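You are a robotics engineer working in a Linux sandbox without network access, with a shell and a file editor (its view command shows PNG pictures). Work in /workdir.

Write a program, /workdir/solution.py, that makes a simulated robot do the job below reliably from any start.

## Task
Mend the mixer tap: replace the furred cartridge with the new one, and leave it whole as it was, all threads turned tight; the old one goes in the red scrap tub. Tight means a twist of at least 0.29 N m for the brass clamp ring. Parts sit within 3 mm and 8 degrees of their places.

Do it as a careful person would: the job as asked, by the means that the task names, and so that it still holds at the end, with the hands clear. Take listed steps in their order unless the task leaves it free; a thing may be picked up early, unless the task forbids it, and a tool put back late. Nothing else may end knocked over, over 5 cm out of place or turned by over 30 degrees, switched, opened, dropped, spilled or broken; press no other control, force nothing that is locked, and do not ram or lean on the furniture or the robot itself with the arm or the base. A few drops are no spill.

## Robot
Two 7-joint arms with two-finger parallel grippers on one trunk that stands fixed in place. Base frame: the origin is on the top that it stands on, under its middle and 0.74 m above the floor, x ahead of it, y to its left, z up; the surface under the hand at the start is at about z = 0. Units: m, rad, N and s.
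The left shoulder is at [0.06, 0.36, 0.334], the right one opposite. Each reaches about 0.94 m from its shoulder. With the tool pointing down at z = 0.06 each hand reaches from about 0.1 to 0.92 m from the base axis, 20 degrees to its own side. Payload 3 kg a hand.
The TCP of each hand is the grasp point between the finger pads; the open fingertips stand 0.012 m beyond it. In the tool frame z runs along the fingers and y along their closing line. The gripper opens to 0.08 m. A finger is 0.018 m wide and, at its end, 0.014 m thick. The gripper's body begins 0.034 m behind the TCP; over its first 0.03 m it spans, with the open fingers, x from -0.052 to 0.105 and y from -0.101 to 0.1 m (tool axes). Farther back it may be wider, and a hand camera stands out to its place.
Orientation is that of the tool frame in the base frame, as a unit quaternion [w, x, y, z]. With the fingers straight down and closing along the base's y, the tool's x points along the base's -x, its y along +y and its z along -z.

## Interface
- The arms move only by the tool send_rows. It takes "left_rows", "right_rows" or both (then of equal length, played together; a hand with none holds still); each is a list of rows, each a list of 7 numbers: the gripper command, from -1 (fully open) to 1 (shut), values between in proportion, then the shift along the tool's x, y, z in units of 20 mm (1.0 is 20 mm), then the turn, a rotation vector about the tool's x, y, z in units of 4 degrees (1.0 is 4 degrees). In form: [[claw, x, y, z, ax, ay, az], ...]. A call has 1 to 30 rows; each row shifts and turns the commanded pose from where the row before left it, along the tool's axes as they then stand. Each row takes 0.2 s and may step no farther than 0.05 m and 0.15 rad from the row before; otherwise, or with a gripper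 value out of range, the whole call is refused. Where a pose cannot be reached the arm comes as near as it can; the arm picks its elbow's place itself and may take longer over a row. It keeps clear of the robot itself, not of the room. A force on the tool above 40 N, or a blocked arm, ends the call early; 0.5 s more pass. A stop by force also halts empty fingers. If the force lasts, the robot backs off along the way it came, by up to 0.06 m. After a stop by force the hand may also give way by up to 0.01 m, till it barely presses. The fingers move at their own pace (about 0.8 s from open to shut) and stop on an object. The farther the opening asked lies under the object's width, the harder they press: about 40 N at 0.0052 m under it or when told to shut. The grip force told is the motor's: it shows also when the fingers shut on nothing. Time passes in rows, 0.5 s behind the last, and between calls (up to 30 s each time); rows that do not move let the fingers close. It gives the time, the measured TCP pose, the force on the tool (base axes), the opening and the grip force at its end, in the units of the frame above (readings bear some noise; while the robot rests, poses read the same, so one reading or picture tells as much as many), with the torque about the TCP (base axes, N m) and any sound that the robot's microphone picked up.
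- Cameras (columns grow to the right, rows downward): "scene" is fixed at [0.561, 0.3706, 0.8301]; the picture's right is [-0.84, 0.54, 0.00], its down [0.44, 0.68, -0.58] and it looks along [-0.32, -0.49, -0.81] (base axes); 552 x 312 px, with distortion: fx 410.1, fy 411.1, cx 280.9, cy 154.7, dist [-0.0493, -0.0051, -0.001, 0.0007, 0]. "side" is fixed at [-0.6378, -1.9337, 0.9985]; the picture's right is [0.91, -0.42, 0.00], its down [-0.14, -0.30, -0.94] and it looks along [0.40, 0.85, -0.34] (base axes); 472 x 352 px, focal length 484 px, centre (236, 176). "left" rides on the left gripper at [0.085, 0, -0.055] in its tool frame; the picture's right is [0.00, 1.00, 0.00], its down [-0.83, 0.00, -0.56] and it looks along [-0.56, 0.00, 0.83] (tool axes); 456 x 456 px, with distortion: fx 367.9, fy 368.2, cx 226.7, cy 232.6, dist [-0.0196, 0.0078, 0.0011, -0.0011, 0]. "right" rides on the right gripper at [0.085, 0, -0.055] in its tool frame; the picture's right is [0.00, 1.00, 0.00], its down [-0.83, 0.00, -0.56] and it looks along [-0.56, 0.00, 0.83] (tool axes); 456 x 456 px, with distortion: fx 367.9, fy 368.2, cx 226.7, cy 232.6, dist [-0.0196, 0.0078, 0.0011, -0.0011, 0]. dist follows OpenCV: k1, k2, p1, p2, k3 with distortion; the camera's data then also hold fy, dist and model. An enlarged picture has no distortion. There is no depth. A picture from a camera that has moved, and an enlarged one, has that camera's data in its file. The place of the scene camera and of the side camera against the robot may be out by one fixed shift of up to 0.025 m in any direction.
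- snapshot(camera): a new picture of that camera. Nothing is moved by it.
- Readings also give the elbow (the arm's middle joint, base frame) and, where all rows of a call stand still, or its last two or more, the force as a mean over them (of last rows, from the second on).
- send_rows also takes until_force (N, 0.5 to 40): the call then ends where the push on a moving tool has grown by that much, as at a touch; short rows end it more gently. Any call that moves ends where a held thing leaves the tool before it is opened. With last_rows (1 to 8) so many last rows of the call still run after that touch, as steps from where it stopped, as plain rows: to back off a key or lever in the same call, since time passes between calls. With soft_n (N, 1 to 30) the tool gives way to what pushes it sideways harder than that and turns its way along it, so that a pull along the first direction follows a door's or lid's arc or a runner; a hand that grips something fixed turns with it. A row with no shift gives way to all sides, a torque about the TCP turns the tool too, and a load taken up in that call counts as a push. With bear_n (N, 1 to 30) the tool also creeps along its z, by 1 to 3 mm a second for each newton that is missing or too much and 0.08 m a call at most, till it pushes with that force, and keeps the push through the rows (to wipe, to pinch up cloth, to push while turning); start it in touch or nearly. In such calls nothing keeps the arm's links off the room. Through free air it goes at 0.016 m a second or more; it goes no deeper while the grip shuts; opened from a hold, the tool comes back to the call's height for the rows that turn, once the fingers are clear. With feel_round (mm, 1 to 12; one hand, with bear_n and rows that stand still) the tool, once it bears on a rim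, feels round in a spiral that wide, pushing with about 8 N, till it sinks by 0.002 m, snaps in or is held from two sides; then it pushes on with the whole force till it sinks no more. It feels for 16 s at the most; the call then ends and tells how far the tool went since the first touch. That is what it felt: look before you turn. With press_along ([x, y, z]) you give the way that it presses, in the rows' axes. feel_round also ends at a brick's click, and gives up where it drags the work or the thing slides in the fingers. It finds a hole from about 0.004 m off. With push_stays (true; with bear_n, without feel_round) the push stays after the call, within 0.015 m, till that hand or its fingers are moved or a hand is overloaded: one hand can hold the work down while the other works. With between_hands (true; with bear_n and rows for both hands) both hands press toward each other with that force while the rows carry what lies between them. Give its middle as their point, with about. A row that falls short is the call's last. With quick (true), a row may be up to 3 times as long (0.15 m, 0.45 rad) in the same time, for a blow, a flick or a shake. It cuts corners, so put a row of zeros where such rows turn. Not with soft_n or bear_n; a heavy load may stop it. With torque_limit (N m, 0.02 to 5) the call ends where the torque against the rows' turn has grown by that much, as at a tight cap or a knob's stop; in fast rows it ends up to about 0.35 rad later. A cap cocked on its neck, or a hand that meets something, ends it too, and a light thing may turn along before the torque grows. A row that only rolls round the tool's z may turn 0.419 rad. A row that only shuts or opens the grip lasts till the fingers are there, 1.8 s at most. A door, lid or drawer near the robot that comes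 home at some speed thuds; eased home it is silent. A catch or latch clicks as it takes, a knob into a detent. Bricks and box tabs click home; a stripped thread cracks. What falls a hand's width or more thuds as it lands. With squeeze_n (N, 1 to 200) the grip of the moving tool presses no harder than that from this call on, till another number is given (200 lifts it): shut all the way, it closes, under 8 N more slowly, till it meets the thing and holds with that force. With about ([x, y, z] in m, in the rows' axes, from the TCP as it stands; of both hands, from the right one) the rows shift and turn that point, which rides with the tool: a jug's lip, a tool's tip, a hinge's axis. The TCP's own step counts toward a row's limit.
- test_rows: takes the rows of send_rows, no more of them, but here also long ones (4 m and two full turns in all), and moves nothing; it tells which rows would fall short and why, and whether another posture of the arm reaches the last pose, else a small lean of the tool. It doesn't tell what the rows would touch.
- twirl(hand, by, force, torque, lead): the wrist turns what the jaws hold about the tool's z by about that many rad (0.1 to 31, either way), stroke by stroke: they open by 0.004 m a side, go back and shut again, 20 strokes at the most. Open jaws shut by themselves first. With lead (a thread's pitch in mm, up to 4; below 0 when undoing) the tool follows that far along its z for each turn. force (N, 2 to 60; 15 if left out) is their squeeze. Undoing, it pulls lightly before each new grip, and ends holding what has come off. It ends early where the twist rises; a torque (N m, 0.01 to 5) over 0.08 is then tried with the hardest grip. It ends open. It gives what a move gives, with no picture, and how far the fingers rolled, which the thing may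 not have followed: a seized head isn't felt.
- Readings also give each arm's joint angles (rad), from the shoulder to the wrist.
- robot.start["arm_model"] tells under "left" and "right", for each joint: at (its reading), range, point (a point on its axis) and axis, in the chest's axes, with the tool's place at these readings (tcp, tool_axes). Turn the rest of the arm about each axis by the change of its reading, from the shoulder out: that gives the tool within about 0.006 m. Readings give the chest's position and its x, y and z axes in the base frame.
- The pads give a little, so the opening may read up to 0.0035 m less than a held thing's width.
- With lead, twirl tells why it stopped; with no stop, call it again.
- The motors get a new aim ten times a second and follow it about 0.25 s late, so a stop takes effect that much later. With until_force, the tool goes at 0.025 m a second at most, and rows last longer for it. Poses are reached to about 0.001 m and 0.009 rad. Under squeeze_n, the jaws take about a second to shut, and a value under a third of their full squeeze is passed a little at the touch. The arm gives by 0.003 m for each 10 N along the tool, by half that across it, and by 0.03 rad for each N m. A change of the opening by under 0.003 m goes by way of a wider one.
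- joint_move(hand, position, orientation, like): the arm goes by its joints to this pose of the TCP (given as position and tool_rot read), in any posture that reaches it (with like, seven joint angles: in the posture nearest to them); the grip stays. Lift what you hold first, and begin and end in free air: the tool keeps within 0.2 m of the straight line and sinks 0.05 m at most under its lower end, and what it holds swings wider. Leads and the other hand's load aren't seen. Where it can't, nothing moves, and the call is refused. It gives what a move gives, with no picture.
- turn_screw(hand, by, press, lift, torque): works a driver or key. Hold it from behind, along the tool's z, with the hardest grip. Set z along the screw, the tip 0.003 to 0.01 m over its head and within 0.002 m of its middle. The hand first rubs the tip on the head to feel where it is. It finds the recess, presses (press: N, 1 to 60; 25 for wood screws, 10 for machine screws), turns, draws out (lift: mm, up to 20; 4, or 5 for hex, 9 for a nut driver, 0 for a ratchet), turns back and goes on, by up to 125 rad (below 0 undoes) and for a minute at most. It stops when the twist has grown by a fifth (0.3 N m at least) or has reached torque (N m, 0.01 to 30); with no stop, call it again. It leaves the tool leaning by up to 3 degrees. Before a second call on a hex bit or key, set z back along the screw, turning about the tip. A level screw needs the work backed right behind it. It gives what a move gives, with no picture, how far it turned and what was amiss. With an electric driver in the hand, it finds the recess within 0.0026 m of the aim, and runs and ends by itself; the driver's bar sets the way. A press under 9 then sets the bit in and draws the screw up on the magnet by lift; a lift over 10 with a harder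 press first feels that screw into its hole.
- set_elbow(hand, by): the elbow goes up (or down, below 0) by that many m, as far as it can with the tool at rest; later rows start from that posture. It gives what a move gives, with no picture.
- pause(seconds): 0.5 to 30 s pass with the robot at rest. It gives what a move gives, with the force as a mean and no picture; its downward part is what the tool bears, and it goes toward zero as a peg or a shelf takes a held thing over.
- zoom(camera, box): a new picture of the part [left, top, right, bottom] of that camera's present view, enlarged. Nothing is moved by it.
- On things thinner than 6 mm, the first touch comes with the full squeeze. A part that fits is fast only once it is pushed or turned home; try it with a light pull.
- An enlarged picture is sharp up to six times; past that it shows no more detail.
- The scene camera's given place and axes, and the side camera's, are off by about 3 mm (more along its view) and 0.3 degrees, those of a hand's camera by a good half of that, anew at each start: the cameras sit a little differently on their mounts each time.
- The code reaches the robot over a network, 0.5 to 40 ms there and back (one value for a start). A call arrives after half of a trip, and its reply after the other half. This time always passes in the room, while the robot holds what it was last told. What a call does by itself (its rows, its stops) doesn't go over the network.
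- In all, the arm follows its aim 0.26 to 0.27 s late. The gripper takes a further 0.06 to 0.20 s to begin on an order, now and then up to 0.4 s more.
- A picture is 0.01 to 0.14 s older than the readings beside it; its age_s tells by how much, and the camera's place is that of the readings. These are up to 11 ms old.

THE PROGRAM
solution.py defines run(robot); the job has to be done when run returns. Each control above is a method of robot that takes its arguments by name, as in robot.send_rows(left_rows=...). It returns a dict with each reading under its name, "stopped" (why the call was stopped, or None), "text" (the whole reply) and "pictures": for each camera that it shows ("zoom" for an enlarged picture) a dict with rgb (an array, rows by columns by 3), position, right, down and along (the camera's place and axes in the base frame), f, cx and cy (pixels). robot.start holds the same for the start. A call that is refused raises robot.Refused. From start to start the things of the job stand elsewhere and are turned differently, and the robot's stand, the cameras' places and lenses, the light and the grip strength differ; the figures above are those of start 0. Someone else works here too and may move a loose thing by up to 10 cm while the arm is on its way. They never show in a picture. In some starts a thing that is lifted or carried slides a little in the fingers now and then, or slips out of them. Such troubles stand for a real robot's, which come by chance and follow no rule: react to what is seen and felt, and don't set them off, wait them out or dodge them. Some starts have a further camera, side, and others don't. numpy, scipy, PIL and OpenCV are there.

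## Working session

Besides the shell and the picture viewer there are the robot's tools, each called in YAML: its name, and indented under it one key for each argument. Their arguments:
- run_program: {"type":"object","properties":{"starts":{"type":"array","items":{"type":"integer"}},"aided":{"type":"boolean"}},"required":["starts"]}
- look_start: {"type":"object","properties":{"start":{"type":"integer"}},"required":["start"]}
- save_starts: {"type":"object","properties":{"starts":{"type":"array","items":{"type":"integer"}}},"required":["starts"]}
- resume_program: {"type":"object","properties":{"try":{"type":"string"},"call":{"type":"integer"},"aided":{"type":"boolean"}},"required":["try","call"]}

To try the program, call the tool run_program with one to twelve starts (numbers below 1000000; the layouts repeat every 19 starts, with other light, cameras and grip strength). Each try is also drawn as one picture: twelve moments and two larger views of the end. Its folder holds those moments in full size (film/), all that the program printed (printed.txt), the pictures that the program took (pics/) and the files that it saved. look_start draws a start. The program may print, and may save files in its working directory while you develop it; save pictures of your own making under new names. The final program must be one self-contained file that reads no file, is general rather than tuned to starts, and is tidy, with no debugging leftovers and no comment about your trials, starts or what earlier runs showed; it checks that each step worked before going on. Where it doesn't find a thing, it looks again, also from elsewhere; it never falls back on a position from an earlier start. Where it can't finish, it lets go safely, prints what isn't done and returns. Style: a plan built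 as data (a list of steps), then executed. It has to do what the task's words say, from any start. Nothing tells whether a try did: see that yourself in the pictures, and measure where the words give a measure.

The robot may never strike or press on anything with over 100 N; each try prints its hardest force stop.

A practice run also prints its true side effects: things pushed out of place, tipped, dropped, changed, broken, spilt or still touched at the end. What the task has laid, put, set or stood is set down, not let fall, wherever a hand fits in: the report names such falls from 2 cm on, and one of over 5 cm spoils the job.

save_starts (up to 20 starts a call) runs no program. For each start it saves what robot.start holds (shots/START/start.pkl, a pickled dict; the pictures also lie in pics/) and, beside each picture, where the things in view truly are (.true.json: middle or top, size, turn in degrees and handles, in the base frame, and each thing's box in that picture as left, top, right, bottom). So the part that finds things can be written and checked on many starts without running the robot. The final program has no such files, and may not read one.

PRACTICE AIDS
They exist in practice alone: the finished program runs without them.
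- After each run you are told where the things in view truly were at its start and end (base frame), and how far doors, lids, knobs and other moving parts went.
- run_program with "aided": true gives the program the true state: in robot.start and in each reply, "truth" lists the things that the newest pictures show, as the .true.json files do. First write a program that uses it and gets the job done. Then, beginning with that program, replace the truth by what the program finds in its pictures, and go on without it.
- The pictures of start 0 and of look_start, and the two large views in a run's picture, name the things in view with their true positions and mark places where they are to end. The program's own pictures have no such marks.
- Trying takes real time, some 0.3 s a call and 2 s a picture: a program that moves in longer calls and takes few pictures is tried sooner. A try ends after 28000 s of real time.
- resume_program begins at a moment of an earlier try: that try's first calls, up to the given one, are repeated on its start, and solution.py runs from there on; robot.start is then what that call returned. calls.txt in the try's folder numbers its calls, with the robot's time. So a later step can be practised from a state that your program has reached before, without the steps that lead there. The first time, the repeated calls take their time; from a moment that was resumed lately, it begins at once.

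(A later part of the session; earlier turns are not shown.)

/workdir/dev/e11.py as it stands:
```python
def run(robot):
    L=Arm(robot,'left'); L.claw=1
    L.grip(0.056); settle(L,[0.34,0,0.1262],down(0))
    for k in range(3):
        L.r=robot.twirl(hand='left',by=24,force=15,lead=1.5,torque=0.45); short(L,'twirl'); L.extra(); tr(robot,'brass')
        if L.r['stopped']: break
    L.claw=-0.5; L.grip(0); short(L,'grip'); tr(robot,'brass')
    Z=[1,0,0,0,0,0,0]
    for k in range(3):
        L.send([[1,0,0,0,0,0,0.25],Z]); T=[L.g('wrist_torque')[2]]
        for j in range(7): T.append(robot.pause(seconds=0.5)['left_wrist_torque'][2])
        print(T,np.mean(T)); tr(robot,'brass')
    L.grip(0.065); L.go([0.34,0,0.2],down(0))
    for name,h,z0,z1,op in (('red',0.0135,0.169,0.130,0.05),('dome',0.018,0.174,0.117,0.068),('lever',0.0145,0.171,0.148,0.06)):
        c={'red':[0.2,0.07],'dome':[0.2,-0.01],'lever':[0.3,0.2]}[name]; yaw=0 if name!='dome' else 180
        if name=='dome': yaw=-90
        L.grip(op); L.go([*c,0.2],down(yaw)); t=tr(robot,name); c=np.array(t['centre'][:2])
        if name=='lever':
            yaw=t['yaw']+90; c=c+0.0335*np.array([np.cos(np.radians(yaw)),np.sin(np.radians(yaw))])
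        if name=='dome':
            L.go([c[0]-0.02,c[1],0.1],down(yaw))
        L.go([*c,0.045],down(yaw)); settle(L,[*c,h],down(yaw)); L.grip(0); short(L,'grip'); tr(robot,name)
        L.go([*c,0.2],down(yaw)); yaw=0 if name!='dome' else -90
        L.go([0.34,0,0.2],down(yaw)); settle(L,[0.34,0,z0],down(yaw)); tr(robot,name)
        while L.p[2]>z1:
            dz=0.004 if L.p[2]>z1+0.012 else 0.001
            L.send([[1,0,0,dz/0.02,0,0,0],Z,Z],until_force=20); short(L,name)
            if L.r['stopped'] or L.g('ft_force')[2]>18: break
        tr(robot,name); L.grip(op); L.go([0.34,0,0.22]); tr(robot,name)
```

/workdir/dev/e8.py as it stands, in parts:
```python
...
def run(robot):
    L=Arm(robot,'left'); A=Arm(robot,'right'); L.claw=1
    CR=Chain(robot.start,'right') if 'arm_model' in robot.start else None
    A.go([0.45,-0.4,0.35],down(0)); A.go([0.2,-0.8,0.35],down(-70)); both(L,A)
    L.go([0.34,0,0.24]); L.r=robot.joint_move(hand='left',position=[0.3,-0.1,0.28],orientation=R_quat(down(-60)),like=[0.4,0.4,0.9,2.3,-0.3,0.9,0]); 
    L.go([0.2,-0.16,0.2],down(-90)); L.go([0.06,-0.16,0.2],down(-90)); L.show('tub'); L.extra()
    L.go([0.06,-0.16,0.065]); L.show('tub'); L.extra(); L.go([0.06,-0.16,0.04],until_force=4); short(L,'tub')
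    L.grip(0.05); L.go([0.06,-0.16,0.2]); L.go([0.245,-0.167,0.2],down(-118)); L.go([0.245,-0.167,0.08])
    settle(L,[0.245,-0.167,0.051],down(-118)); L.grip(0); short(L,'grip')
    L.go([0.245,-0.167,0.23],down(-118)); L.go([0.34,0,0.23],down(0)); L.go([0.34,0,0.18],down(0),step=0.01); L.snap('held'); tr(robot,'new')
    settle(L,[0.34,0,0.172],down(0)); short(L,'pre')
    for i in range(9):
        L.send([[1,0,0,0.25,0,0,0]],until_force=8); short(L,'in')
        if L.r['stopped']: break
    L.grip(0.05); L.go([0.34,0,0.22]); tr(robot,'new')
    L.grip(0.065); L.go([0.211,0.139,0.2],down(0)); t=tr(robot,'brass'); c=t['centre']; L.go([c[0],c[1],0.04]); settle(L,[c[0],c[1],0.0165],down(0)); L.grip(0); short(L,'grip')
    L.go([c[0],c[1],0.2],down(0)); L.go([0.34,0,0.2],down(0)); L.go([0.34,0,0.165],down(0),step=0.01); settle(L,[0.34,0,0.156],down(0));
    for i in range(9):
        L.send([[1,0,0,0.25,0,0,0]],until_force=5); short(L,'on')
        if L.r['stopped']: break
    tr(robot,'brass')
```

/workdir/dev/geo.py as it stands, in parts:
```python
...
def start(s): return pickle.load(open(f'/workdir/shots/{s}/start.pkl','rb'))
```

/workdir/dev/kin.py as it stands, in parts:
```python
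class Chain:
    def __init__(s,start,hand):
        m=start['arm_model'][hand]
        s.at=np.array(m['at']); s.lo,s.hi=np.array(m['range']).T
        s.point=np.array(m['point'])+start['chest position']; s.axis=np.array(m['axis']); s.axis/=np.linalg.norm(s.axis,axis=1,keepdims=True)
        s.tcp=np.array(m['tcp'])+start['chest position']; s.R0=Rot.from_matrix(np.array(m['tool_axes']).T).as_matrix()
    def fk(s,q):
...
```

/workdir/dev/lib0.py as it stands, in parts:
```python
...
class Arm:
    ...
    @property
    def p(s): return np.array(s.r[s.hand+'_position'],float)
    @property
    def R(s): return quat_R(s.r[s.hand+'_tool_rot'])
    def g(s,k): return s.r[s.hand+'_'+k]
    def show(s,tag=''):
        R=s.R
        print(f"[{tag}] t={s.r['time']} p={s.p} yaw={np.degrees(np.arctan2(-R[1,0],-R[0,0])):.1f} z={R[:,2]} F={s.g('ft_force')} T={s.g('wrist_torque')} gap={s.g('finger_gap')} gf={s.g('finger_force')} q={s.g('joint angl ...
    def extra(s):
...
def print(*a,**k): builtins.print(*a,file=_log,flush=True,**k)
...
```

```bash
mkdir -p /workdir/src; cd /workdir; cat > src/00_head.py <<'EOF'
"""Replaces the cartridge of a mixer tap with one arm, guided by that hand's camera and by touch.

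A pose is the array [x, y, z, yaw, pitch, roll] (m and degrees; all angles zero: fingers straight down,
the camera on the side of the base's -x). Yaw is never wrapped, so that the wrist turns the right way round.
"""
import re
from dataclasses import dataclass, field

import cv2
import numpy as np
from scipy import ndimage
from scipy.optimize import least_squares
from scipy.spatial.transform import Rotation


class Trouble(Exception):
    """A step did not work out, but may be tried again."""


class Lost(Trouble):
    """The held part has left the fingers."""

EOF
cat > src/10_arm.py <<'EOF'

# ---------------------------------------------------------------- geometry

DOWN = np.diag([-1.0, 1.0, -1.0])
UP = np.array([0.0, 0.0, 1.0])
CAMERA_AT = np.array([0.085, 0.0, -0.055])


def pose_at(xy, z, yaw, pitch=0.0, roll=0.0):
    return np.array([xy[0], xy[1], z, yaw, pitch, roll], float)


def changed(pose, **new):
    pose = np.array(pose, float)
    for name, value in new.items():
        pose[("x", "y", "z", "yaw", "pitch", "roll").index(name)] = value
    return pose


def axes(pose):
    return Rotation.from_euler("ZYX", pose[3:], degrees=True).as_matrix() @ DOWN


def heading(degrees):
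    return np.array([np.cos(np.radians(degrees)), np.sin(np.radians(degrees))])


def bearing(vector):
    return float(np.degrees(np.arctan2(vector[1], vector[0])))


def wrap(degrees, near=0.0, period=360.0):
    return near + (degrees - near + period / 2) % period - period / 2


def turn_z(degrees):
    return Rotation.from_euler("z", degrees, degrees=True).as_matrix()


def norm(vector):
    return float(np.linalg.norm(vector))


def subdivide(path, step, turn):
    """The poses along a path, no more than step (m) and turn (degrees) apart."""
    poses = [path[0]]
    for a, b in zip(path, path[1:]):
        count = int(np.ceil(max(norm(b[:3] - a[:3]) / step, norm(b[3:] - a[3:]) / turn) - 1e-9))
        poses += [a + (b - a) * (i + 1) / count for i in range(count)]
    return poses


# ---------------------------------------------------------------- the arm

class Arm:
    """One arm: its readings, its moves and its kinematics."""

    def __init__(self, robot, side):
        self.robot, self.side = robot, side
        self.outward = 1.0 if side == "left" else -1.0
        self.reply = robot.start
        self.claw = -1.0
        self.heard = ""
        model, chest = robot.start["arm_model"][side], np.array(robot.start["chest position"])
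        self.zero = np.array(model["at"])
        self.low, self.high = np.array(model["range"]).T
        self.points = np.array(model["point"]) + chest
        self.lines = np.array(model["axis"]) / np.linalg.norm(model["axis"], axis=1, keepdims=True)
        self.tip = np.array(model["tcp"]) + chest
        self.tip_axes = Rotation.from_matrix(np.array(model["tool_axes"]).T).as_matrix()
        self.shoulder = self.points[0]
        self.aim = np.zeros(6)
        self.aim = self.pose

    def read(self, name):
        return self.reply[f"{self.side}_{name}"]

    @property
    def pose(self):
        w, x, y, z = self.read("tool_rot")
        angles = (Rotation.from_quat([x, y, z, w]) * Rotation.from_matrix(DOWN)).as_euler("ZYX", degrees=True)
        angles[0] = wrap(angles[0], self.aim[3])
        return np.r_[self.read("position"), angles]

    @property
    def gap(self):
        return self.read("finger_gap")

    @property
    def force(self):
        return np.array(self.reply.get(f"{self.side}_mean force", self.read("ft_force")))

    @property
    def stopped(self):
        return self.reply["stopped"] or ""

    def note(self, reply):
        self.reply = reply
        self.heard += " " + str(reply.get("heard", ""))

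    def rows(self, poses):
        rows = []
        for a, b in zip(poses, poses[1:]):
            shift = axes(a).T @ (b[:3] - a[:3]) / 0.02
            turn = Rotation.from_matrix(axes(a).T @ axes(b)).as_rotvec(degrees=True) / 4
            rows.append([float(v) for v in (self.claw, *shift, *turn)])
        return rows

    def send(self, rows, **options):
        self.note(self.robot.send_rows(**{f"{self.side}_rows": rows}, **options))

    def move(self, *path, step=0.035, turn=7.5, **options):
        """Goes along the path. Tells whether it came to its end."""
        poses = subdivide([self.aim, *path], step, turn)
        for first in range(0, len(poses) - 1, 30):
            stretch = poses[first:first + 31]
            self.send(self.rows(stretch), **options)
            self.aim = stretch[-1]
            miss = self.pose - self.aim
            if self.stopped or "out of reach" in self.reply["text"] or norm(miss[:3]) > 0.012 or norm(miss[3:]) > 5:
                self.aim = self.pose
                return False
            if "soft_n" in options or "bear_n" in options:
                self.aim = self.pose
        return True

    def settle(self, goal, point=(0, 0, 0), within=0.0003):
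        """Corrects the pose by its reading, until a point that rides with the tool is where it should be."""
        self.move(goal, step=0.01)
        for _ in range(5):
            pose = self.pose
            miss = goal[:3] + axes(goal) @ point - pose[:3] - axes(pose) @ point
            skew = goal[3:] - pose[3:]
            if norm(miss[:2]) < within and abs(miss[2]) < 2 * within and norm(skew) < 0.6:
                break
            self.aim = pose
            self.move(goal if norm(skew) >= 0.6 else np.r_[pose[:3] + miss, pose[3:]])
        self.aim = goal.copy()

    def hold_still(self, rows=2):
        self.send([[self.claw, 0, 0, 0, 0, 0, 0]] * rows)

    def fingers(self, gap, squeeze=200):
        self.claw = float(np.clip(1 - gap / 0.04, -1, 1))
        self.send([[self.claw, 0, 0, 0, 0, 0, 0]], squeeze_n=squeeze)

    def rehearse(self, path):
        """Tries a path without moving. Gives the last pose that is in reach and the robot's objection, if any."""
        fineness = 1.0
        while len(poses := subdivide([self.aim, *path], 0.08 * fineness, 5 * fineness)) > 31:
            fineness *= 1.25
        if len(poses) < 2:
            return self.aim, ""
        text = self.robot.test_rows(**{f"{self.side}_rows": self.rows(poses)})["text"]
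        short = re.search(r"fall short: row (\d+)", text)
        return (poses[int(short.group(1)) - 1], text) if short else (poses[-1], "")

    def forward(self, joints):
        """The TCP, the tool's axes, and a point and a direction of each joint's axis."""
        turn, shift, points, lines = np.eye(3), np.zeros(3), [], []
        steps = Rotation.from_rotvec(self.lines * (joints - self.zero)[:, None]).as_matrix()
        for point, line, step in zip(self.points, self.lines, steps):
            points.append(turn @ point + shift)
            lines.append(turn @ line)
            shift = shift + turn @ (point - step @ point)
            turn = turn @ step
        return turn @ self.tip + shift, turn @ self.tip_axes, np.array(points), np.array(lines)

    def posture(self, pose, swing):
        """Joint angles for a pose, with the elbow swung outward by about that many degrees; None if there are none."""
        reach = bearing(pose[:2] - self.shoulder[:2])
        sense = self.lines[0, 2]
        guess = np.array([np.radians(reach + self.outward * 80) / sense, np.radians(swing), 1.7 * self.outward * -sense,
                          2.3, 0.0, 1.0, np.radians(pose[3] - reach) * -sense])
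        wanted = axes(pose)

        def miss(joints):
            tip, tool, points, _ = self.forward(joints)
            line = (points[4] - points[0]) / norm(points[4] - points[0])
            beside = np.cross(UP, line) * self.outward
            elbow = points[3] - points[0]
            swung = np.arctan2(elbow @ beside, elbow @ np.cross(line, beside) * self.outward)
            return np.r_[tip - pose[:3], 0.3 * Rotation.from_matrix(wanted @ tool.T).as_rotvec(),
                         0.003 * (swung - np.radians(swing))]

        low, high = self.low + 0.03, self.high - 0.03
        fit = least_squares(miss, np.clip(guess, low + 0.01, high - 0.01), bounds=(low, high), max_nfev=60)
        return fit.x if norm(fit.fun[:6]) < 0.002 else None

    def jump(self, pose, joints):
        """Goes by the joints to a pose, in the posture nearest to the given one. Tells whether it did."""
        x, y, z, w = Rotation.from_matrix(axes(pose)).as_quat()
        try:
            self.note(self.robot.joint_move(hand=self.side, position=[float(v) for v in pose[:3]],
                                            orientation=[float(v) for v in (w, x, y, z)],
                                            like=[float(v) for v in joints]))
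        except self.robot.Refused:
            return False
        self.aim = pose.copy()
        if self.stopped:
            self.aim = self.pose
        return not self.stopped

    def park(self, azimuth=63.0):
        """Turns the whole arm away to its own side, with the upper arm upright."""
        joints = np.array([np.radians(azimuth) * self.outward / self.lines[0, 2], -0.05, 0, 2.15, 0, 1.04, 0])
        tip = self.forward(joints)[0]
        return self.jump(pose_at(tip, max(tip[2], 0.34), azimuth * self.outward), joints)

    def natural_yaw(self, xy):
        return bearing(np.asarray(xy)[:2] - self.shoulder[:2])

    def yaw_near(self, yaw, xy):
        """The same yaw, written as the turn that the wrist can make at that place."""
        return wrap(yaw, self.natural_yaw(xy) - 60)

EOF
cat > dev/t_ik.py <<'EOF'
import pickle,time
exec(open('src/00_head.py').read()+open('src/10_arm.py').read())
np.set_printoptions(precision=2,suppress=True,linewidth=150)
class Rb: start=pickle.load(open('shots/0/start.pkl','rb'))
for side in ('left','right'):
    a=Arm(Rb,side); print(side,a.lines.round(2).tolist())
    s=a.outward
    for p in ([0.34,0,0.12,0],[0.34,0,0.2,-90],[0.01,-0.15,0.12,-90],[0.06,-0.2,0.2,-30],[0.29,0.15,0.12,0],[0.29,0.15,0.2,0],[0.113,0.078,0.05,-90],[0.3,-0.1,0.2,-200],[0.3,-0.1,0.2,-260]):
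        P=pose_at([p[0],p[1]*s],p[2],p[3]*s); t=time.time(); q=a.posture(P,35)
        print(P[:4],q, None if q is None else a.forward(q)[2][3],round(time.time()-t,2))
EOF
python3 dev/t_ik.py
```

```text
left [[0.0, 0.0, -1.0], [0.48, 0.87, 0.0], [-0.13, 0.07, -0.99], [0.54, 0.84, -0.01], [-0.79, 0.51, 0.34], [0.54, 0.84, -0.0], [0.0, 0.0, 1.0]]
[0.34 0.   0.12 0.  ] [-0.49  0.64  1.3   2.47 -0.99  0.76  1.59] [0.28 0.39 0.58] 0.14
[  0.34   0.     0.2  -90.  ] [-0.75  0.6   1.65  2.47 -0.8   0.91 -0.09] [0.24 0.42 0.6 ] 0.06
[  0.01  -0.15   0.12 -90.  ] [ 0.47  0.67  1.16  2.29 -0.93  0.8   0.73] [0.22 0.19 0.56] 0.12
[  0.06  -0.2    0.2  -30.  ] [ 0.37  0.63  1.28  2.12 -0.76  0.97  1.55] [0.22 0.21 0.57] 0.08
[0.29 0.15 0.12 0.  ] [-1.29  0.62  1.74  2.91 -1.11  0.69  1.49] [0.19 0.5  0.6 ] 0.06
[0.29 0.15 0.2  0.  ] [-1.62  0.76  2.21  2.92 -0.77  0.9   1.29] [0.12 0.54 0.6 ] 0.06
[  0.11   0.08   0.05 -90.  ] [-0.29  0.62  1.24  2.88 -1.52  0.58  0.83] [0.28 0.34 0.58] 0.12
[   0.3   -0.1    0.2 -200. ] [-0.28  0.61  1.42  2.26 -0.78  0.94 -1.86] [0.27 0.34 0.59] 0.08
[   0.3   -0.1    0.2 -260. ] [-0.28  0.61  1.42  2.26 -0.78  0.94 -2.91] [0.27 0.34 0.59] 0.08
right [[0.0, 0.0, 1.0], [0.01, 1.0, 0.0], [-0.37, 0.0, 0.93], [0.01, 1.0, 0.0], [0.93, -0.01, -0.37], [0.01, 1.0, -0.0], [-0.0, -0.0, -1.0]]
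[ 0.34 -0.    0.12 -0.  ] [-0.49  0.64  1.3   2.47 -0.99  0.76  1.59] [ 0.28 -0.39  0.58] 0.14
[ 0.34 -0.    0.2  90.  ] [-0.76  0.6   1.65  2.47 -0.8   0.91 -0.09] [ 0.24 -0.42  0.6 ] 0.06
[ 0.01  0.15  0.12 90.  ] [ 0.48  0.67  1.16  2.29 -0.92  0.79  0.72] [ 0.22 -0.19  0.56] 0.14
[ 0.06  0.2   0.2  30.  ] [ 0.37  0.63  1.28  2.12 -0.76  0.97  1.55] [ 0.22 -0.21  0.57] 0.08
[ 0.29 -0.15  0.12 -0.  ] [-1.29  0.62  1.74  2.91 -1.11  0.69  1.49] [ 0.19 -0.5   0.6 ] 0.06
[ 0.29 -0.15  0.2  -0.  ] [-1.62  0.76  2.21  2.92 -0.77  0.9   1.29] [ 0.12 -0.54  0.6 ] 0.06
[ 0.11 -0.08  0.05 90.  ] [-0.29  0.62  1.24  2.88 -1.52  0.58  0.83] [ 0.28 -0.34  0.58] 0.08
[  0.3   0.1   0.2 200. ] [-0.28  0.61  1.42  2.26 -0.78  0.94 -1.86] [ 0.27 -0.34  0.59] 0.08
[  0.3   0.1   0.2 260. ] [-0.28  0.61  1.42  2.26 -0.78  0.94 -2.91] [ 0.27 -0.34  0.59] 0.08
```

```bash
cd /workdir; python3 - <<'EOF'
s=open('src/10_arm.py').read()
s=s.replace("return wrap(yaw, self.natural_yaw(xy) - 60)","return wrap(yaw, self.natural_yaw(xy) - 80 * self.outward)")
s=s.replace("""        sense = self.lines[0, 2]
        guess = np.array([np.radians(reach + self.outward * 80) / sense, np.radians(swing), 1.7 * self.outward * -sense,
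                          2.3, 0.0, 1.0, np.radians(pose[3] - reach) * -sense])
""","""        guess = np.radians([-self.outward * reach - 80, swing, 95, 130, 0, 60, self.outward * (pose[3] - reach)])
""")
s=s.replace("np.array([np.radians(azimuth) * self.outward / self.lines[0, 2], -0.05, 0, 2.15, 0, 1.04, 0])","np.radians([-azimuth, -3, 0, 123, 0, 60, 0])")
open('src/10_arm.py','w').write(s)
EOF
cat > dev/devhead.py <<'EOF'

import builtins, pickle
np.set_printoptions(precision=4, suppress=True, linewidth=170)
_log=open('log.txt','w')
def log(*a,**k): builtins.print(*a,file=_log,flush=True,**k)
EOF
cat > dev/c1.py <<'EOF'
def campose(cam,yaw,pitch):
    p=pose_at(cam,cam[2],yaw,pitch); p[:3]-=axes(p)@CAMERA_AT; return p
def run(robot):
    L=Arm(robot,'left'); A=Arm(robot,'right'); out=[]
    def snap(tag,box=None):
        r=robot.zoom(camera='left',box=box) if box else robot.snapshot(camera='left')
        pic=r['pictures']['zoom' if box else 'left']; out.append((tag,pic,L.pose,r.get('truth'))); pickle.dump(out,open('data.pkl','wb')); return pic
    def zoom(tag,pic,P,half):
        d=np.array(P)-pic['position']; z=d@pic['along']
        u=pic['cx']+pic['f']*(d@pic['right'])/z; v=pic['cy']+pic['f']*(d@pic['down'])/z; h=int(max(38,pic['f']*half/z))
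        u=int(np.clip(u,h,456-h)); v=int(np.clip(v,h,456-h)); return snap(tag,[u-h,v-h,u+h,v+h])
    log('park',A.park(),A.read('joint angles'),A.pose)
    for cam,yaw,pitch in (((0.33,0.12,0.58),-45,28),((0.21,-0.08,0.58),-80,26)):
        P=campose(cam,yaw,pitch); q=L.posture(P,35); log('survey',P,q)
        log(L.jump(P,q),L.read('joint angles')); L.hold_still(); snap('survey')
    tr={t['name']:t for t in out[-1][3]+out[0][3]}
    T=np.array(tr['chrome dome']['centre']); nat=L.natural_yaw(T)
    H=pose_at((0.28,-0.06),0.36,-70); L.move(H); log(L.read('joint angles'))
    for dy in (0,55,-55,-100):
        yaw=nat+dy
        for r,z,pitch in ((0.0,0.3,10),(0.08,0.3,5),(0.16,0.3,0),(0.0,0.42,10),(0.1,0.42,0)):
            P=pose_at(T[:2]-r*heading(yaw),z,yaw,pitch); path=[changed(H,yaw=yaw),P]
            last,why=L.rehearse(path)
            if not why:
                ok=L.move(*path); L.hold_still(); log('view',dy,r,z,ok,L.pose-P,L.read('joint angles')); pic=snap('tap'); zoom('tapzoom',pic,[T[0],T[1],0.03],0.1)
                L.move(changed(H,yaw=yaw)); break
            else: log('   no',dy,r,z,why[why.index('('):][:90])
    C=np.array(tr['new cartridge']['centre'])
    for dy in (0,-30,30,-60,60):
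        P=pose_at(C,0.2,L.natural_yaw(C)+dy); path=[changed(H,yaw=P[3]),changed(H,yaw=P[3],z=0.22),P,changed(P,z=0.12)]
        last,why=L.rehearse(path)
        if not why:
            L.move(*path[:-1]); L.hold_still(); pic=snap('cart'); zoom('cartzoom',pic,C,0.045)
            L.move(path[-1],until_force=10); L.hold_still(); pic=snap('cartlow'); zoom('cartlowzoom',pic,C,0.045); log('cart',dy,L.pose,L.read('joint angles'))
            L.move(P); break
        else: log('   no cart',dy,why[why.index('('):][:90])
EOF
cat src/00_head.py src/10_arm.py dev/devhead.py dev/c1.py > solution.py
```

```text
(no output)
```

run_program:
  starts: [0,1,2,4,5,11,12,17]
  aided: true

```text
start 0: the program ran to its end; ended at 46 s after 42 calls; force stops 0; side effects: none; picture: runs/014_start0/film.png
truly, at the start (base frame, m): new cartridge middle [0.245, -0.167, 0.036], turned 152.0 degrees; chrome dome middle [0.34, 0.0, 0.12], turned -90.0 degrees; mixer lever middle [0.306, 0.0, 0.155], turned -90.0 degrees; red scrap tub top [0.055, -0.16, 0.004], turned 96.0 degrees; leaflet middle [0.524, -0.058, 0.133], turned -90.0 degrees
truly, at the end (base frame, m): new cartridge middle [0.245, -0.167, 0.036], turned 152.0 degrees; chrome dome middle [0.34, 0.0, 0.12], turned -90.0 degrees; mixer lever middle [0.306, 0.0, 0.155], turned -90.0 degrees; red scrap tub top [0.055, -0.16, 0.004], turned 96.0 degrees; red scrap tub middle [0.055, -0.16, 0.02], turned -84.0 degrees; leaflet middle [0.524, -0.058, 0.133], turned -90.0 degrees

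start 1: the program ran to its end; ended at 46 s after 42 calls; force stops 0; side effects: none; picture: runs/014_start1/film.png
truly, at the start (base frame, m): new cartridge middle [0.236, 0.018, 0.036], turned -62.0 degrees; chrome dome middle [0.06, -0.2, 0.12], turned 90.0 degrees; mixer lever middle [0.093, -0.2, 0.155], turned 90.0 degrees; red scrap tub top [0.345, -0.04, 0.004], turned -84.0 degrees
truly, at the end (base frame, m): new cartridge middle [0.236, 0.018, 0.036], turned -62.0 degrees; chrome dome middle [0.06, -0.2, 0.12], turned 90.0 degrees; mixer lever middle [0.093, -0.2, 0.155], turned 90.0 degrees; red scrap tub top [0.345, -0.04, 0.004], turned -84.0 degrees; red scrap tub middle [0.345, -0.04, 0.02], turned 96.0 degrees

start 2: the program ran to its end; ended at 55 s after 42 calls; force stops 0; side effects: none; picture: runs/014_start2/film.png
truly, at the start (base frame, m): new cartridge middle [0.136, -0.012, 0.036], turned -124.0 degrees; chrome dome middle [0.01, -0.15, 0.12], turned 90.0 degrees; mixer lever middle [0.043, -0.15, 0.155], turned 90.0 degrees; red scrap tub top [0.295, 0.01, 0.004], turned -84.0 degrees
truly, at the end (base frame, m): new cartridge middle [0.136, -0.012, 0.036], turned -124.0 degrees; chrome dome middle [0.01, -0.15, 0.12], turned 90.0 degrees; mixer lever middle [0.043, -0.15, 0.155], turned 90.0 degrees; red scrap tub top [0.295, 0.01, 0.004], turned -84.0 degrees; red scrap tub middle [0.295, 0.01, 0.02], turned 96.0 degrees; leaflet middle [-0.231, -0.23, 0.133], turned 76.0 degrees

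start 4: the program ran to its end; ended at 54 s after 44 calls; force stops 0; side effects: none; picture: runs/014_start4/film.png
truly, at the start (base frame, m): new cartridge middle [0.123, -0.122, 0.036], turned 133.0 degrees; chrome dome middle [0.01, -0.2, 0.12], turned 90.0 degrees; mixer lever middle [0.044, -0.2, 0.155], turned 90.0 degrees; red scrap tub top [0.295, -0.04, 0.004], turned -84.0 degrees; red scrap tub middle [0.295, -0.04, 0.02], turned 96.0 degrees
truly, at the end (base frame, m): new cartridge middle [0.123, -0.122, 0.036], turned 133.0 degrees; chrome dome middle [0.01, -0.2, 0.12], turned 90.0 degrees; mixer lever middle [0.044, -0.2, 0.155], turned 90.0 degrees; red scrap tub top [0.295, -0.04, 0.004], turned -84.0 degrees; red scrap tub middle [0.295, -0.04, 0.02], turned 96.0 degrees; leaflet middle [-0.238, -0.164, 0.133], turned 90.0 degrees

start 5: the program ran to its end; ended at 48 s after 42 calls; force stops 0; side effects: none; picture: runs/014_start5/film.png
truly, at the start (base frame, m): new cartridge middle [0.241, -0.013, 0.036], turned -158.0 degrees; chrome dome middle [0.34, 0.1, 0.12], turned -90.0 degrees; mixer lever middle [0.306, 0.1, 0.155], turned -90.0 degrees; red scrap tub top [0.239, -0.173, 0.004], turned -169.0 degrees; leaflet middle [0.523, 0.119, 0.133], turned -89.0 degrees
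truly, at the end (base frame, m): new cartridge middle [0.241, -0.013, 0.036], turned -158.0 degrees; chrome dome middle [0.34, 0.1, 0.12], turned -90.0 degrees; mixer lever middle [0.306, 0.1, 0.155], turned -90.0 degrees; red scrap tub top [0.239, -0.173, 0.004], turned -169.0 degrees; red scrap tub middle [0.239, -0.173, 0.02], turned 11.0 degrees; leaflet middle [0.523, 0.119, 0.133], turned -89.0 degrees; little body lotion bottle middle [0.36, -1.12, 0.036], turned -90.0 degrees

start 11: the program ran to its end; ended at 56 s after 42 calls; force stops 0; side effects: none; picture: runs/014_start11/film.png
truly, at the start (base frame, m): new cartridge middle [0.113, 0.078, 0.036], turned -152.0 degrees; chrome dome middle [0.01, -0.15, 0.12], turned 90.0 degrees; mixer lever middle [0.044, -0.15, 0.155], turned 90.0 degrees; red scrap tub top [0.295, 0.01, 0.004], turned -84.0 degrees; red scrap tub middle [0.295, 0.01, 0.02], turned 96.0 degrees
truly, at the end (base frame, m): new cartridge middle [0.113, 0.078, 0.036], turned -152.0 degrees; chrome dome middle [0.01, -0.15, 0.12], turned 90.0 degrees; mixer lever middle [0.044, -0.15, 0.155], turned 90.0 degrees; red scrap tub top [0.295, 0.01, 0.004], turned -84.0 degrees; red scrap tub middle [0.295, 0.01, 0.02], turned 96.0 degrees; leaflet middle [-0.2, -0.142, 0.133], turned 78.0 degrees

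start 12: the program ran to its end; ended at 44 s after 42 calls; force stops 0; side effects: none; picture: runs/014_start12/film.png
truly, at the start (base frame, m): new cartridge middle [0.22, -0.116, 0.036], turned -130.0 degrees; chrome dome middle [0.34, 0.0, 0.12], turned -90.0 degrees; mixer lever middle [0.306, 0.0, 0.155], turned -90.0 degrees; red scrap tub top [0.055, -0.16, 0.004], turned 96.0 degrees; leaflet middle [0.589, 0.084, 0.133], turned -104.0 degrees
truly, at the end (base frame, m): new cartridge middle [0.22, -0.116, 0.036], turned -130.0 degrees; chrome dome middle [0.34, 0.0, 0.12], turned -90.0 degrees; mixer lever middle [0.306, 0.0, 0.155], turned -90.0 degrees; red scrap tub top [0.055, -0.16, 0.004], turned 96.0 degrees; red scrap tub middle [0.055, -0.16, 0.02], turned -84.0 degrees; leaflet middle [0.589, 0.084, 0.133], turned -104.0 degrees

start 17: the program ran to its end; ended at 51 s after 42 calls; force stops 0; side effects: none; picture: runs/014_start17/film.png
truly, at the start (base frame, m): new cartridge middle [0.209, -0.147, 0.036], turned -133.0 degrees; chrome dome middle [0.29, 0.15, 0.12], turned -90.0 degrees; mixer lever middle [0.256, 0.15, 0.155], turned -90.0 degrees; red scrap tub top [0.162, -0.035, 0.004], turned -176.0 degrees; leaflet middle [0.547, 0.119, 0.133], turned -79.0 degrees
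truly, at the end (base frame, m): new cartridge middle [0.209, -0.147, 0.036], turned -133.0 degrees; chrome dome middle [0.29, 0.15, 0.12], turned -90.0 degrees; mixer lever middle [0.256, 0.15, 0.155], turned -90.0 degrees; red scrap tub top [0.162, -0.035, 0.004], turned -176.0 degrees; red scrap tub middle [0.162, -0.035, 0.02], turned 4.0 degrees; little body lotion bottle middle [0.31, -1.07, 0.036], turned -90.0 degrees; white dental kit middle [0.39, -1.07, 0.013], turned -90.0 degrees; blue dental kit middle [0.45, -1.07, 0.013], turned -90.0 degrees; little conditioner bottle middle [0.31, -1.14, 0.036], turned -90.0 degrees; leaflet middle [0.547, 0.119, 0.133], turned -79.0 degrees; little bath gel bottle middle [0.22, -1.14, 0.036], turned -90.0 degrees
```

```bash
cd /workdir; for s in 1 2 17; do cat runs/014_start$s/log.txt | cut -c1-150; done; grep -c view runs/014*/log.txt
```

```text
park True [-1.051, -0.063, -0.049, 2.122, -0.002, 1.086, -0.002] [  0.2994  -0.8299   0.3395 -62.772    0.2171   0.1359]
survey [  0.3648   0.0852   0.4915 -45.      28.       0.    ] [-0.923   0.4907  1.9751  1.7466 -0.2898  2.0637  0.3426]
True [-0.918, 0.501, 1.976, 1.749, -0.295, 2.065, 0.351]
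survey [  0.2191  -0.1315   0.4933 -80.      26.       0.    ] [ 0.3152  0.4993  1.3348  1.3184 -0.4031  2.1287  0.1921]
True [0.307, 0.508, 1.351, 1.321, -0.41, 2.129, 0.199]
[-0.766, 0.623, 2.035, 2.227, -0.574, 1.276, 0.321]
view 0 0.0 0.3 True [ 0.0012  0.0017  0.0016  0.2702 -0.103   0.1852] [0.433, 0.447, 1.281, 1.897, -0.417, 1.319, 0.304]
view 55 0.0 0.3 True [-0.0006  0.0019 -0.0002  0.2255 -0.0992  0.1443] [-0.583, -0.25, 2.047, 1.972, 0.377, 1.199, 0.693]
   no -55 0.0 0.3 (row 25: the arm would meet the other arm; short by 0.009 m and 0.0 rad; no clear posture 
view -55 0.08 0.3 True [ 0.0002 -0.0007 -0.0004  0.0684  0.0378  0.0291] [-0.052, 0.627, 1.691, 2.133, -0.728, 1.262, -0.553]
   no -100 0.0 0.3 (row 12: the arm would meet the other arm; short by 0.03 m and 0.017 rad; no clear posture
   no -100 0.08 0.3 (row 11: the arm would meet the other arm; short by 0.006 m and 0.0 rad; no clear posture 
   no -100 0.16 0.3 (row 12: the arm would meet the other arm; short by 0.038 m and 0.0 rad; no clear posture 
   no -100 0.0 0.42 (row 13: the arm would meet the other arm; short by 0.044 m and 0.017 rad; no clear postur
   no -100 0.1 0.42 (row 12: the arm would meet the other arm; short by 0.006 m and 0.0 rad; no clear posture 
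cart 0 [  0.2356   0.0196   0.1197 -62.9298  -0.0977   0.0598] [-0.592, 0.354, 1.534, 2.733, -0.77, 0.524, 0.541]
park True [-1.049, -0.063, -0.052, 2.124, -0.002, 1.084, 0.003] [  0.2989  -0.8305   0.3388 -63.1847   0.2176   0.1352]
survey [  0.3648   0.0852   0.4915 -45.      28.       0.    ] [-0.9229  0.4904  1.9746  1.7457 -0.2902  2.0644  0.3417]
True [-0.918, 0.501, 1.976, 1.749, -0.293, 2.065, 0.353]
survey [  0.2191  -0.1315   0.4933 -80.      26.       0.    ] [ 0.3147  0.4991  1.3348  1.3179 -0.4035  2.1294  0.1913]
True [0.311, 0.504, 1.344, 1.319, -0.407, 2.131, 0.201]
[-0.771, 0.618, 2.04, 2.224, -0.571, 1.276, 0.318]
view 0 0.0 0.3 True [ 0.0005 -0.0007  0.0039 -0.0368 -0.0886  0.0014] [0.237, 0.211, 1.487, 2.079, -0.209, 1.229, 0.161]
view 55 0.0 0.3 True [-0.0019  0.0006  0.0008 -0.06   -0.2618  0.1885] [-0.405, 0.031, 2.042, 2.152, 0.119, 1.112, 0.869]
view -55 0.0 0.3 True [ 0.0002  0.0002 -0.0007 -0.0103 -0.0413  0.0051] [0.195, 0.487, 1.653, 2.117, -0.63, 1.283, -0.485]
view -100 0.0 0.3 True [ 0.0018  0.0003 -0.0002  0.2434 -0.019   0.1622] [0.152, 0.74, 1.768, 2.19, -0.937, 1.321, -1.072]
cart 0 [  0.1361  -0.0131   0.1208 -78.5547  -0.0887   0.0726] [-0.344, 0.349, 1.56, 2.742, -0.759, 0.52, 0.534]
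park True [-0.972, -0.065, -0.126, 2.124, -0.007, 1.084, 0.003] [  0.2991  -0.8304   0.3404 -62.9298  -0.0379   0.1575]
survey [  0.3648   0.0852   0.4915 -45.      28.       0.    ] [-0.9216  0.4902  1.9736  1.7453 -0.29    2.0642  0.3422]
True [-0.916, 0.492, 1.972, 1.744, -0.291, 2.068, 0.342]
survey [  0.2191  -0.1315   0.4933 -80.      26.       0.    ] [ 0.3162  0.4994  1.3336  1.3172 -0.4035  2.1294  0.1914]
True [0.312, 0.513, 1.349, 1.314, -0.414, 2.136, 0.201]
[-0.764, 0.628, 2.037, 2.232, -0.583, 1.279, 0.326]
view 0 0.0 0.3 True [-0.0001 -0.001   0.0001  0.1266 -0.0463 -0.0326] [-1.356, 1.014, 2.225, 2.653, -0.658, 1.484, 0.639]
view 55 0.0 0.3 True [ 0.0005  0.0007 -0.0005  0.0521 -0.0523 -0.1664] [-1.525, 1.016, 2.265, 2.721, -0.562, 1.321, 1.459]
view -55 0.0 0.3 True [-0.0002  0.0011 -0.0001 -0.1748  0.0968  0.1467] [-1.25, 1.114, 2.231, 2.677, -0.833, 1.595, -0.175]
view -100 0.0 0.3 True [-0.001   0.     -0.0001 -0.2739 -0.0604 -0.0319] [-1.215, 1.258, 2.239, 2.744, -0.977, 1.628, -0.873]
cart 0 [  0.2075  -0.1476   0.1189 -73.4876   0.       0.    ] [0.202, 0.623, 1.065, 2.243, -0.838, 0.756, 0.572]
runs/014_start0/log.txt:4
runs/014_start1/log.txt:3
runs/014_start11/log.txt:4
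runs/014_start12/log.txt:4
runs/014_start17/log.txt:4
runs/014_start2/log.txt:4
runs/014_start4/log.txt:4
runs/014_start5/log.txt:4
```

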